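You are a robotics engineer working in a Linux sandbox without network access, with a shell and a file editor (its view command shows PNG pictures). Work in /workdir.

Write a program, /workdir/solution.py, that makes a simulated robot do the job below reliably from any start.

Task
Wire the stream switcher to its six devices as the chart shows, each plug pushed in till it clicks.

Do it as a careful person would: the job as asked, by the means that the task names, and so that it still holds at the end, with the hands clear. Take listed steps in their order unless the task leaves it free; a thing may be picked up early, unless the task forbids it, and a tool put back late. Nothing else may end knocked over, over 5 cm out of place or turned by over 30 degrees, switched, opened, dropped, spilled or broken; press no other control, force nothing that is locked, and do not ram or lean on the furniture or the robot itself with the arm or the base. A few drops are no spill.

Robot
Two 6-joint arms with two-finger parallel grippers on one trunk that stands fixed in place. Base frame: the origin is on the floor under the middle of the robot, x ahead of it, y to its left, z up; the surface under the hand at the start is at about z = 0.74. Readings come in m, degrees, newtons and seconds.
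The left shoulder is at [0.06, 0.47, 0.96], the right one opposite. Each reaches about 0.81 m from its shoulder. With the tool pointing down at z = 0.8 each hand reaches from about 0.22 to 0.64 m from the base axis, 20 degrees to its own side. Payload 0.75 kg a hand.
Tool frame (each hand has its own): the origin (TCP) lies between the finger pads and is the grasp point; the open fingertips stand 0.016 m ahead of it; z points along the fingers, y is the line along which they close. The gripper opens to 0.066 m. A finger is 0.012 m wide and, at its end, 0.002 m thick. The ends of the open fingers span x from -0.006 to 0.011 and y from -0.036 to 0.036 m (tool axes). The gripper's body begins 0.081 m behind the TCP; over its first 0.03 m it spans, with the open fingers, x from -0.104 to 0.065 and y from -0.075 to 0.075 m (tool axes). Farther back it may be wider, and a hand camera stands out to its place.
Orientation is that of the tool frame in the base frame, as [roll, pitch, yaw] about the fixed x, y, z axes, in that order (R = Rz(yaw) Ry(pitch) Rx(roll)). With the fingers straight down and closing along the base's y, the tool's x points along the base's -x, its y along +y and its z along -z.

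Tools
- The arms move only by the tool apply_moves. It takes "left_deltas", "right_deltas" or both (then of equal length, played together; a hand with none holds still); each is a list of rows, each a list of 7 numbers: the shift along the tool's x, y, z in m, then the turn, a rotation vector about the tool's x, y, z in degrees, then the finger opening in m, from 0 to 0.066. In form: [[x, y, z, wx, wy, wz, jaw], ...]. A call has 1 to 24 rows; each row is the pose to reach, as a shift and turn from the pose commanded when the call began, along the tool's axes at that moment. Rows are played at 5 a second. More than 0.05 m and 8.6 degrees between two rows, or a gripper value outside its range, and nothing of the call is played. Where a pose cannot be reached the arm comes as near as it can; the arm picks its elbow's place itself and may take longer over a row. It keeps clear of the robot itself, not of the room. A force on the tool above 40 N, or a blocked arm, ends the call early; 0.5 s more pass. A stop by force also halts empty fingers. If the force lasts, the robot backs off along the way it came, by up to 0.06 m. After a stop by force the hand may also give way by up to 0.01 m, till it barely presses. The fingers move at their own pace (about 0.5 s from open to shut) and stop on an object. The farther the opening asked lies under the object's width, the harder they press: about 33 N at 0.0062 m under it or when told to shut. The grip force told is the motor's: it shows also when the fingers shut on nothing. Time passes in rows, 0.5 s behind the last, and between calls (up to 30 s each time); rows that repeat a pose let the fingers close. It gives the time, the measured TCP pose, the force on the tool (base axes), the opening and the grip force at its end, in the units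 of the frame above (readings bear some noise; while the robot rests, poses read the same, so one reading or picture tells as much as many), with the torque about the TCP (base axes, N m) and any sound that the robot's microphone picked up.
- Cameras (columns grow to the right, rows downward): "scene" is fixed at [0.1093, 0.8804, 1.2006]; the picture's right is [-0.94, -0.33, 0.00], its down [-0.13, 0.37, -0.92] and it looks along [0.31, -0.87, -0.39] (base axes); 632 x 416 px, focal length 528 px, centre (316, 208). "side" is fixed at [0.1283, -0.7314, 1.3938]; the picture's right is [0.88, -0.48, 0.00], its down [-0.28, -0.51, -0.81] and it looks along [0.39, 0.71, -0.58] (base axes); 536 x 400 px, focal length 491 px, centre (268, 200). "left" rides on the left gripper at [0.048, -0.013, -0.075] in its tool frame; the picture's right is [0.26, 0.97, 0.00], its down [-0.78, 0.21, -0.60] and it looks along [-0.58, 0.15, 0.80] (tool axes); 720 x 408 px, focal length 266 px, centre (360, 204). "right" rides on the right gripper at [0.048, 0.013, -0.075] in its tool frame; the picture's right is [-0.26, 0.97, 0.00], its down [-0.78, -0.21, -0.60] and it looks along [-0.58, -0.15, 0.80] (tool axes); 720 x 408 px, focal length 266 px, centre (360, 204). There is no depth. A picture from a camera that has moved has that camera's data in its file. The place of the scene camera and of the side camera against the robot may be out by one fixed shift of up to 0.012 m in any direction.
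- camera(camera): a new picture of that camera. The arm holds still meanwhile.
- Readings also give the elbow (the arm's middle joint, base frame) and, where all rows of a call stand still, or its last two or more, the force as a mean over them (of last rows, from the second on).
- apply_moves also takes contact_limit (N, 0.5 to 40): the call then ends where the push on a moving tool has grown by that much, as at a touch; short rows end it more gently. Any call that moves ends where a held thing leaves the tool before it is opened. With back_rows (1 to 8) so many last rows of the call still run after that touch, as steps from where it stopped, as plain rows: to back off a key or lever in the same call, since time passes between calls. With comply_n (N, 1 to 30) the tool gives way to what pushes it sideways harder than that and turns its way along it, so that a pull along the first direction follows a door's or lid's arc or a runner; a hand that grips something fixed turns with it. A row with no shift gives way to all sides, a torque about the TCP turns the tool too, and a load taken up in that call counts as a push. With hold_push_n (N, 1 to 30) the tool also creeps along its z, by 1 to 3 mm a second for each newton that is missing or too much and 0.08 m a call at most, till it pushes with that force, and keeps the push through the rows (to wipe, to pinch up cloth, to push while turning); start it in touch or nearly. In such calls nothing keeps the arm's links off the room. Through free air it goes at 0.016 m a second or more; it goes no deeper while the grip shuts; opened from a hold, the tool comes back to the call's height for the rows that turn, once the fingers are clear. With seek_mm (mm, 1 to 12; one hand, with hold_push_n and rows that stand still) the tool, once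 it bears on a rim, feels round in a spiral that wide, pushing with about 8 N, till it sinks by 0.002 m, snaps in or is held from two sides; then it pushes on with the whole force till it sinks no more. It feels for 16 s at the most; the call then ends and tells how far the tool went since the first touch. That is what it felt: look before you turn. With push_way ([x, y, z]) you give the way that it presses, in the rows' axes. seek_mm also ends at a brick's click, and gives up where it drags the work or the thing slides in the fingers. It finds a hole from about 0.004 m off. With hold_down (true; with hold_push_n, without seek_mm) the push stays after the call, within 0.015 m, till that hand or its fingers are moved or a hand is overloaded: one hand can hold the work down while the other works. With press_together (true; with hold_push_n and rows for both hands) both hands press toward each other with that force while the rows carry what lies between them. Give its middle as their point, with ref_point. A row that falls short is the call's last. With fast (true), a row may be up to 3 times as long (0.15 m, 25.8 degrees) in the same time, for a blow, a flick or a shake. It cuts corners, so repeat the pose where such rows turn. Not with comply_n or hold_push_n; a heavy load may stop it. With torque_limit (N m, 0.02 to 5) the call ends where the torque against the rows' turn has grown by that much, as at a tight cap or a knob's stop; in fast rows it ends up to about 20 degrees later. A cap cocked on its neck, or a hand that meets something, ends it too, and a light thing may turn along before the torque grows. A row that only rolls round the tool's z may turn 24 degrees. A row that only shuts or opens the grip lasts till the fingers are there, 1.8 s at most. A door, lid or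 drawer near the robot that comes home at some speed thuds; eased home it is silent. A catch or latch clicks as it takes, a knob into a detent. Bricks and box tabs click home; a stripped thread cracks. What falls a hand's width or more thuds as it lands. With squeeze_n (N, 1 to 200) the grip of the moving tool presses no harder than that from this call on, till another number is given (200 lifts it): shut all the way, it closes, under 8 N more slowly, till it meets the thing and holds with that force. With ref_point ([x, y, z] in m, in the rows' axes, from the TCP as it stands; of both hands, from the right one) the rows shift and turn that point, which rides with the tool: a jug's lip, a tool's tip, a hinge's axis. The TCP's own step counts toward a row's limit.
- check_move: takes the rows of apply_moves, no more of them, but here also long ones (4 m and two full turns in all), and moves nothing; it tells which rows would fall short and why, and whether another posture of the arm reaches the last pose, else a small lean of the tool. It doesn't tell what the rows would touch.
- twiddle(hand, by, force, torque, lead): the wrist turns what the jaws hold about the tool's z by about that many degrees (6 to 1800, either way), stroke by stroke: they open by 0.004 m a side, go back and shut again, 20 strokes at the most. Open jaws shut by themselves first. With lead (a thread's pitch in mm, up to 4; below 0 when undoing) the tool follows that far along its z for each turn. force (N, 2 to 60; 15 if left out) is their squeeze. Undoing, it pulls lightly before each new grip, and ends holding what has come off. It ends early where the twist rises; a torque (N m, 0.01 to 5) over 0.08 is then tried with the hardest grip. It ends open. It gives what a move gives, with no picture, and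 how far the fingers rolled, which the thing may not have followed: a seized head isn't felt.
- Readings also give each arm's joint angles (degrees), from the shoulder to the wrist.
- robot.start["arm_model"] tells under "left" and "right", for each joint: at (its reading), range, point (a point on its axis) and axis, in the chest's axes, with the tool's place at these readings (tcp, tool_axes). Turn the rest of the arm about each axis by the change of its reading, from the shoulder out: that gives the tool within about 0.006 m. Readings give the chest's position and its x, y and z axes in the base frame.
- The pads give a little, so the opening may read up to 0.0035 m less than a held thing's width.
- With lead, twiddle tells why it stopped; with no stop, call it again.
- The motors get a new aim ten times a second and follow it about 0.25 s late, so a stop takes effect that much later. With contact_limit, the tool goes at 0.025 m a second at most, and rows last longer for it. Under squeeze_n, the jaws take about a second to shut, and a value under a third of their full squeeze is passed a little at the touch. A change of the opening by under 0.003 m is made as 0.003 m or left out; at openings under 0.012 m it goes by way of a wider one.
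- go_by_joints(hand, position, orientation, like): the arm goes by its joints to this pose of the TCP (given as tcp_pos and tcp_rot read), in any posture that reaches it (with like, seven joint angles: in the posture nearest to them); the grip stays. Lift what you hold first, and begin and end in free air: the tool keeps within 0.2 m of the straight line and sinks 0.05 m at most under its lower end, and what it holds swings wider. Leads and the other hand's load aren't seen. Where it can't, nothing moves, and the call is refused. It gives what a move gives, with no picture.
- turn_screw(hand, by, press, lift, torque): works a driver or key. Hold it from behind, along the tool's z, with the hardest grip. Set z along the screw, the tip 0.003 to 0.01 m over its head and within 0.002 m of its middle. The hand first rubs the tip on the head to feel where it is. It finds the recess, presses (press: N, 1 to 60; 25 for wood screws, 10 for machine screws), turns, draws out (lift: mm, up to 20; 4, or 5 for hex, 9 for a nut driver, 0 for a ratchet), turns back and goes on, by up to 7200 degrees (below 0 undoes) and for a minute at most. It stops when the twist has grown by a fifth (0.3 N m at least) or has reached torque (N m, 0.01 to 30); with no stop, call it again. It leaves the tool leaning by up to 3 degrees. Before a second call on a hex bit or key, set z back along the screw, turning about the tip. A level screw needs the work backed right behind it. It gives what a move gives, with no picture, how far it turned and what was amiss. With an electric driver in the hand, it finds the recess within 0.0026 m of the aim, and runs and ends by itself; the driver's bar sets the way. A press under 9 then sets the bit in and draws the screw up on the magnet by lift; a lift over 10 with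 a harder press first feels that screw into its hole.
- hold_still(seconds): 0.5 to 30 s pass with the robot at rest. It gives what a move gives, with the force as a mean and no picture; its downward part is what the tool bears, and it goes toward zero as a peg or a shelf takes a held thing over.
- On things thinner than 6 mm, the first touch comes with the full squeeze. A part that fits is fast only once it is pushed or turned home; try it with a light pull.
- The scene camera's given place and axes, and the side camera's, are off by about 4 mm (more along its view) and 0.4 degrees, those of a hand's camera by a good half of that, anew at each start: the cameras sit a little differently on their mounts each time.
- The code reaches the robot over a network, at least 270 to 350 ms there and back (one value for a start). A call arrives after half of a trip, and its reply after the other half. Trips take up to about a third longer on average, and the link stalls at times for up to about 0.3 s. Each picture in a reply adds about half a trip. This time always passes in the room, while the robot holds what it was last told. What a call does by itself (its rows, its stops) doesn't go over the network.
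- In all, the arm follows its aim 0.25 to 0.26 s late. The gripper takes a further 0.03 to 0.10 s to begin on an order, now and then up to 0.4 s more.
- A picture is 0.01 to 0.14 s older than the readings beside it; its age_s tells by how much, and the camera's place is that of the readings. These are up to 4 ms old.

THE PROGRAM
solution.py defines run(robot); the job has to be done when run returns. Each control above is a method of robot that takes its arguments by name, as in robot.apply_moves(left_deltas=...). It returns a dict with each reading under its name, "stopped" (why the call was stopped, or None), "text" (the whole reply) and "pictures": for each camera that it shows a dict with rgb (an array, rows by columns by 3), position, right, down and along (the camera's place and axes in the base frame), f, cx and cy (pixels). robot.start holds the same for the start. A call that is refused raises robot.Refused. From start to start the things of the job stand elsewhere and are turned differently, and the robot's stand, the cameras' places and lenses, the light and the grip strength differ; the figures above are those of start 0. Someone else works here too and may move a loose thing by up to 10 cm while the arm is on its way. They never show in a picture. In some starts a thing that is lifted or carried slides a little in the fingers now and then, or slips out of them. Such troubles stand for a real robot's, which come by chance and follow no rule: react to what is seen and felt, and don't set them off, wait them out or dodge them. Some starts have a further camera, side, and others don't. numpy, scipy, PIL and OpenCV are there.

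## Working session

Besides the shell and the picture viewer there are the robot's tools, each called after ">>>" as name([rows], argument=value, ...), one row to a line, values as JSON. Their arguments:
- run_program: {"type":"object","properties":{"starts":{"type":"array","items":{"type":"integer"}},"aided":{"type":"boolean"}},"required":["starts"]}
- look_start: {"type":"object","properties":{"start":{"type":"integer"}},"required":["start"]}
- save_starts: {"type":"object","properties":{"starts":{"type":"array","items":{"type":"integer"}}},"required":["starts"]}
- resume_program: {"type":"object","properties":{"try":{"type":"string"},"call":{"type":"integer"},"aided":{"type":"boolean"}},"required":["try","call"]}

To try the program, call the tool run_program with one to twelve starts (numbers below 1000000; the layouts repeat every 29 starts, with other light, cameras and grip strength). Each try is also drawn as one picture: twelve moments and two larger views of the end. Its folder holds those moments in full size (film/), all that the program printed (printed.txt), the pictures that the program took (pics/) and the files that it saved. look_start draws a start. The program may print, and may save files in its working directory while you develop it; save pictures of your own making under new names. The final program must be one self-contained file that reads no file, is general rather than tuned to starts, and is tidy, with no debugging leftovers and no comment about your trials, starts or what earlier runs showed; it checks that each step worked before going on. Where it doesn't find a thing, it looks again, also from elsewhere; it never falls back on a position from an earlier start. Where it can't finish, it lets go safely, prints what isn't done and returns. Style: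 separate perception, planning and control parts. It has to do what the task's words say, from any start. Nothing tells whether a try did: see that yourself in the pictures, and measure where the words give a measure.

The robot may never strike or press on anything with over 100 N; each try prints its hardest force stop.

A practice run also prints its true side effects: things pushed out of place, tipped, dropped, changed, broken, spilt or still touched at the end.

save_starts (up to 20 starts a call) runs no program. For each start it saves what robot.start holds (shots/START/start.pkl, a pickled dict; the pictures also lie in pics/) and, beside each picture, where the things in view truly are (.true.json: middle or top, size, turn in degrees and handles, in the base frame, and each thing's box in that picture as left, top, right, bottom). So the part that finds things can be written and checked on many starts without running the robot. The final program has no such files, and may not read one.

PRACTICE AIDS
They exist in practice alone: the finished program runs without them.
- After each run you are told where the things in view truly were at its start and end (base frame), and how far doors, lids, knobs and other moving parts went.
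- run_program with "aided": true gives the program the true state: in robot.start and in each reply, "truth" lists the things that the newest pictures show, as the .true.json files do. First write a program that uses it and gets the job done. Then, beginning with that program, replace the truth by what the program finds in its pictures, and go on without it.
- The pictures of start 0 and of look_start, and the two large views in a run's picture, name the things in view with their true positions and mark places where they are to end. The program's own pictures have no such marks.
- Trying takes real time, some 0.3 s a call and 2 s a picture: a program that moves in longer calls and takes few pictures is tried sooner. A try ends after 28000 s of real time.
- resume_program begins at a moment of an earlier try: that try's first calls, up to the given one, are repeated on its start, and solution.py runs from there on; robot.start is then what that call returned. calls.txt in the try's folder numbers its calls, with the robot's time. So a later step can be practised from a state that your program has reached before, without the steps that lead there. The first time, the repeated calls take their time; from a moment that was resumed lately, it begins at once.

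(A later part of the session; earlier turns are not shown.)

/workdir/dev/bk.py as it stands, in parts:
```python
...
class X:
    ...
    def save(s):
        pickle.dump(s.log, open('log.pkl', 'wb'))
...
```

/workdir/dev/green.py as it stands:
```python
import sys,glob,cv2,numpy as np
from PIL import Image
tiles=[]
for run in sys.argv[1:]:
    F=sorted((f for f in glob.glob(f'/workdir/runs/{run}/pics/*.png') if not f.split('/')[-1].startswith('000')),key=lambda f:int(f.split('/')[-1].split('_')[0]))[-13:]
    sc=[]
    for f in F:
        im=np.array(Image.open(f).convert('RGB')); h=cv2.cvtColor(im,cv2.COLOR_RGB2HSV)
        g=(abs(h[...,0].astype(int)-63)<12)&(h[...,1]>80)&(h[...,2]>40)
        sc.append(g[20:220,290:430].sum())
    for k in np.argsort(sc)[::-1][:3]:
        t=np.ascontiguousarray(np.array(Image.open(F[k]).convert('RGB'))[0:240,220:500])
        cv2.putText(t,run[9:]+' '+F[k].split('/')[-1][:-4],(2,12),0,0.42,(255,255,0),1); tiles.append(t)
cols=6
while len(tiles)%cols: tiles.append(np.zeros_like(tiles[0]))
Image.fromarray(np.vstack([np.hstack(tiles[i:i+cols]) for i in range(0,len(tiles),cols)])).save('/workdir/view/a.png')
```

```bash
cd /workdir && python3 dev/green.py 031_start3012 031_start3000 031_start3001 031_start3002 031_start3003 031_start3004 031_start3005 031_start3007 031_start3008 031_start3009 && cp view/a.png view/green.png; wc -c runs/031_*/printed.txt; diff runs/031_start3006/solution.py solution.py && echo same; head -5 runs/031_start3006/calls.txt; grep -v "apply_moves$\|camera$\|go_by_joints$\|hold_still$" runs/031_start3006/calls.txt | head; ls runs/031_start3006/film
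```

```text
  0 runs/031_start3000/printed.txt
  0 runs/031_start3001/printed.txt
  0 runs/031_start3002/printed.txt
  0 runs/031_start3003/printed.txt
  0 runs/031_start3004/printed.txt
  0 runs/031_start3005/printed.txt
115 runs/031_start3006/printed.txt
  0 runs/031_start3007/printed.txt
  0 runs/031_start3008/printed.txt
  0 runs/031_start3009/printed.txt
  0 runs/031_start3012/printed.txt
115 total
same
1 1.8 s go_by_joints
2 2.1 s camera
3 4.2 s go_by_joints
4 4.6 s camera
5 7.8 s apply_moves
00_0s.png
01_48s.png
02_95s.png
03_197s.png
04_306s.png
05_472s.png
06_648s.png
07_800s.png
08_988s.png
09_1355s.png
10_1668s.png
11_2039s.png
```

View /workdir/view/green.png

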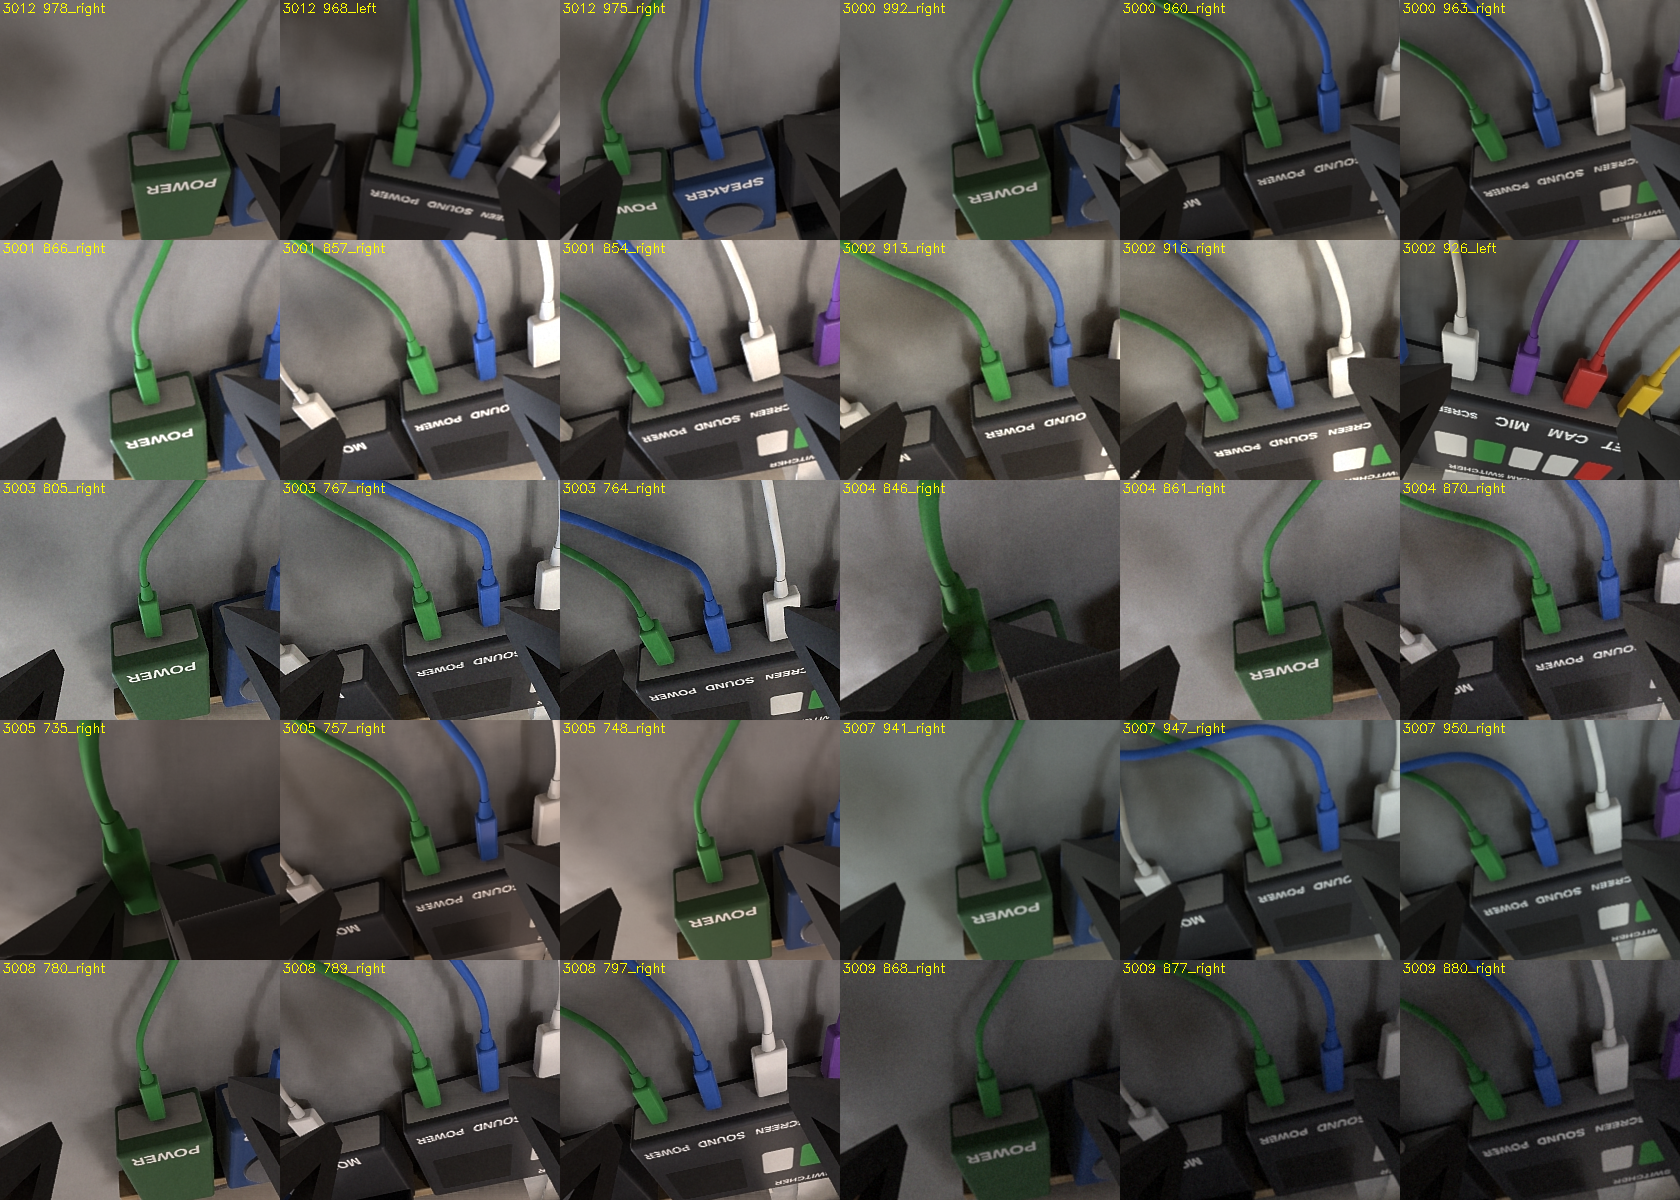

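View /workdir/runs/031_start3006/film.png

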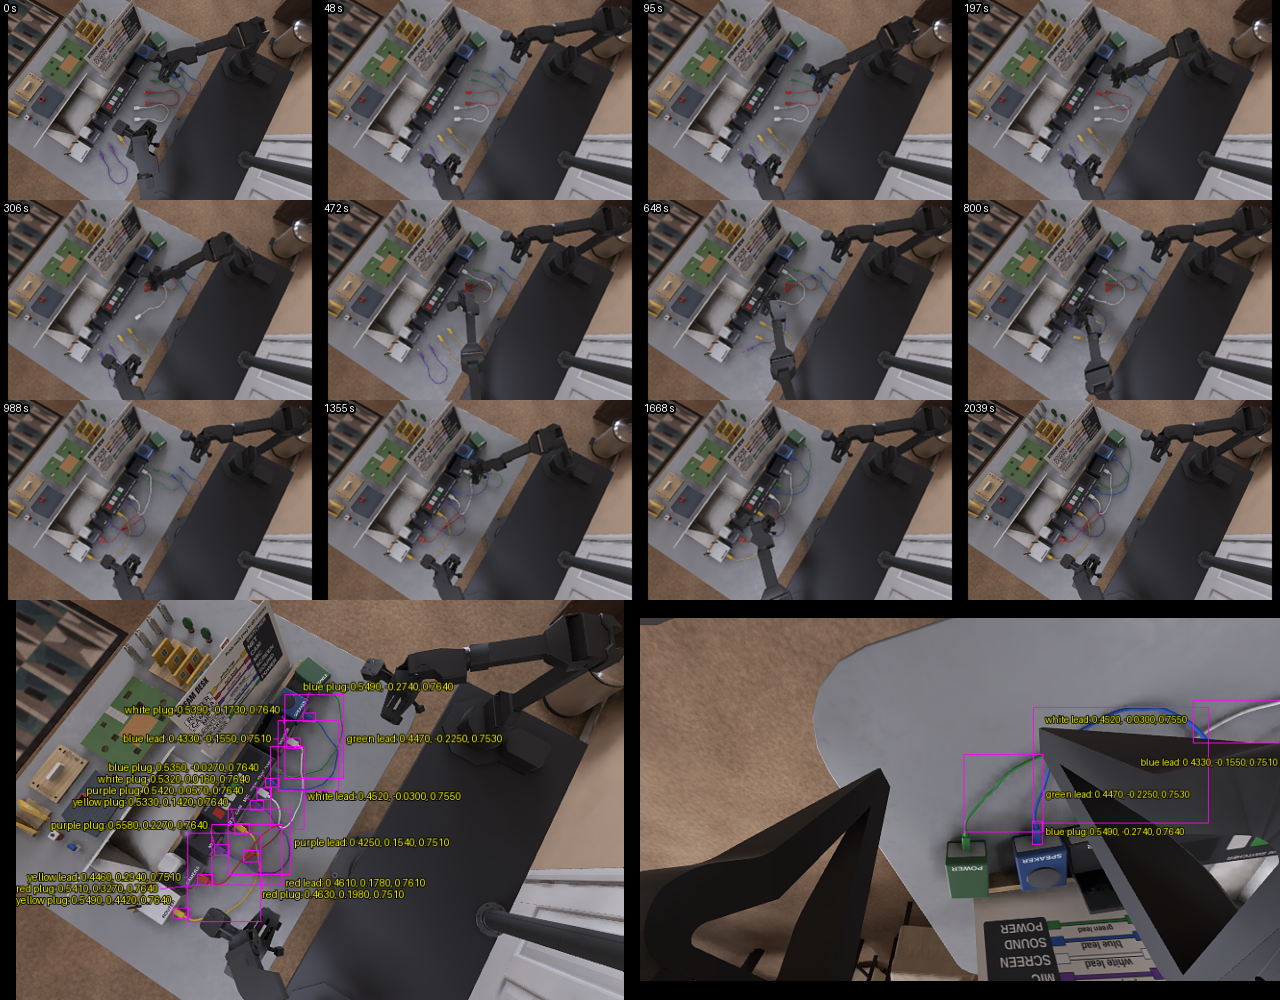

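```bash
cd /workdir && python3 - <<'E'
import glob,cv2,numpy as np
from PIL import Image
def pics(run): return sorted((f for f in glob.glob(f'/workdir/runs/{run}/pics/*.png') if not f.split('/')[-1].startswith('000')),key=lambda f:int(f.split('/')[-1].split('_')[0]))
def tile(f):
    t=np.ascontiguousarray(np.array(Image.open(f).convert('RGB'))[0:260,160:560])
    cv2.putText(t,f.split('/')[-3][9:]+' '+f.split('/')[-1][:-4],(2,12),0,0.45,(255,255,0),1); return t
A=pics('031_start3002')[-17:-9]; B=pics('031_start3006')[-16:]
tiles=[tile(f) for f in A+B]
Image.fromarray(np.vstack([np.hstack(tiles[i:i+4]) for i in range(0,24,4)])).save('/workdir/view/a.png')
E
```

```text
(no output)
```

View /workdir/view/a.png

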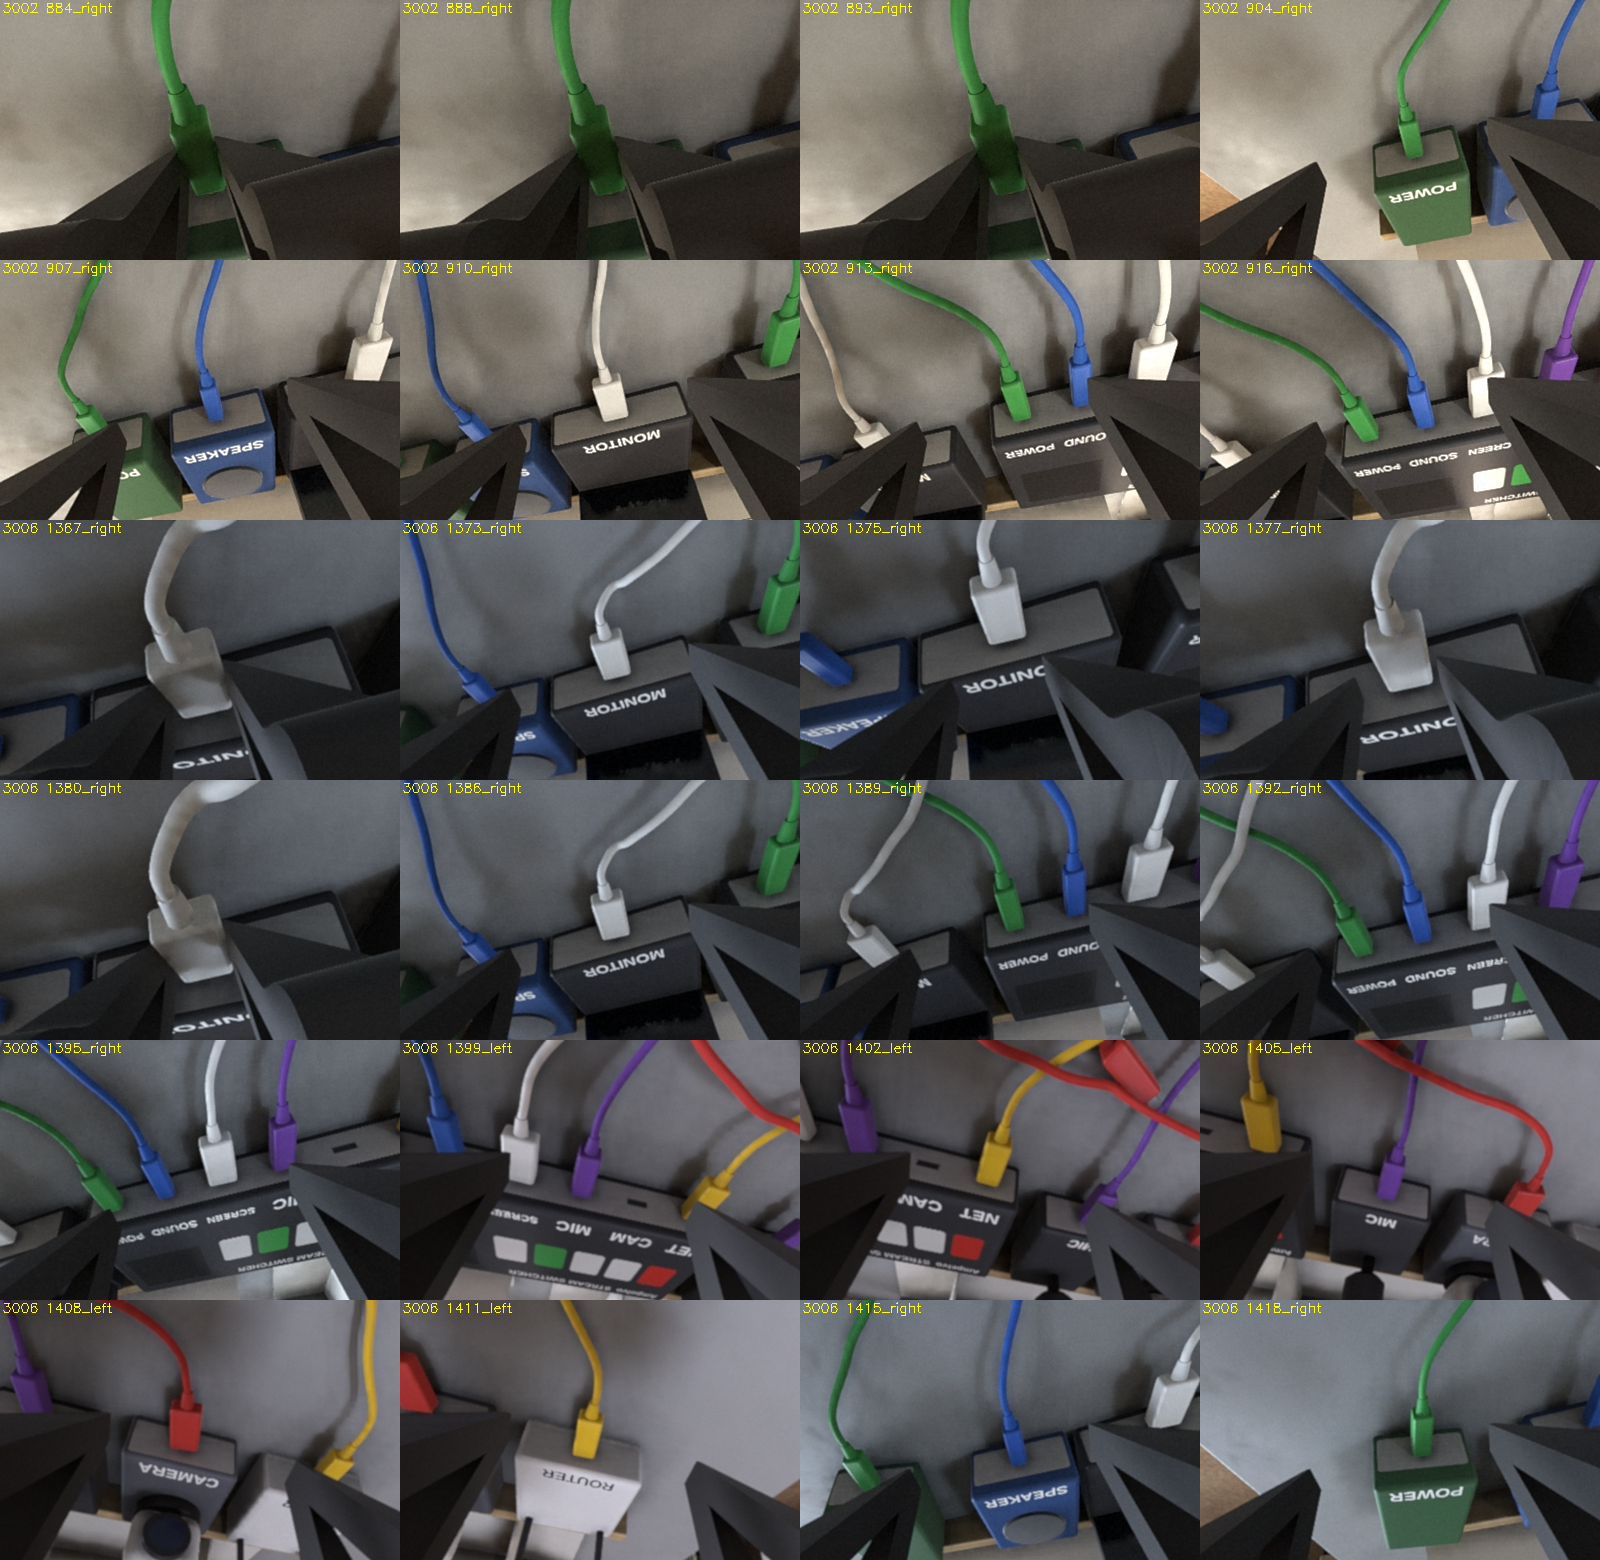

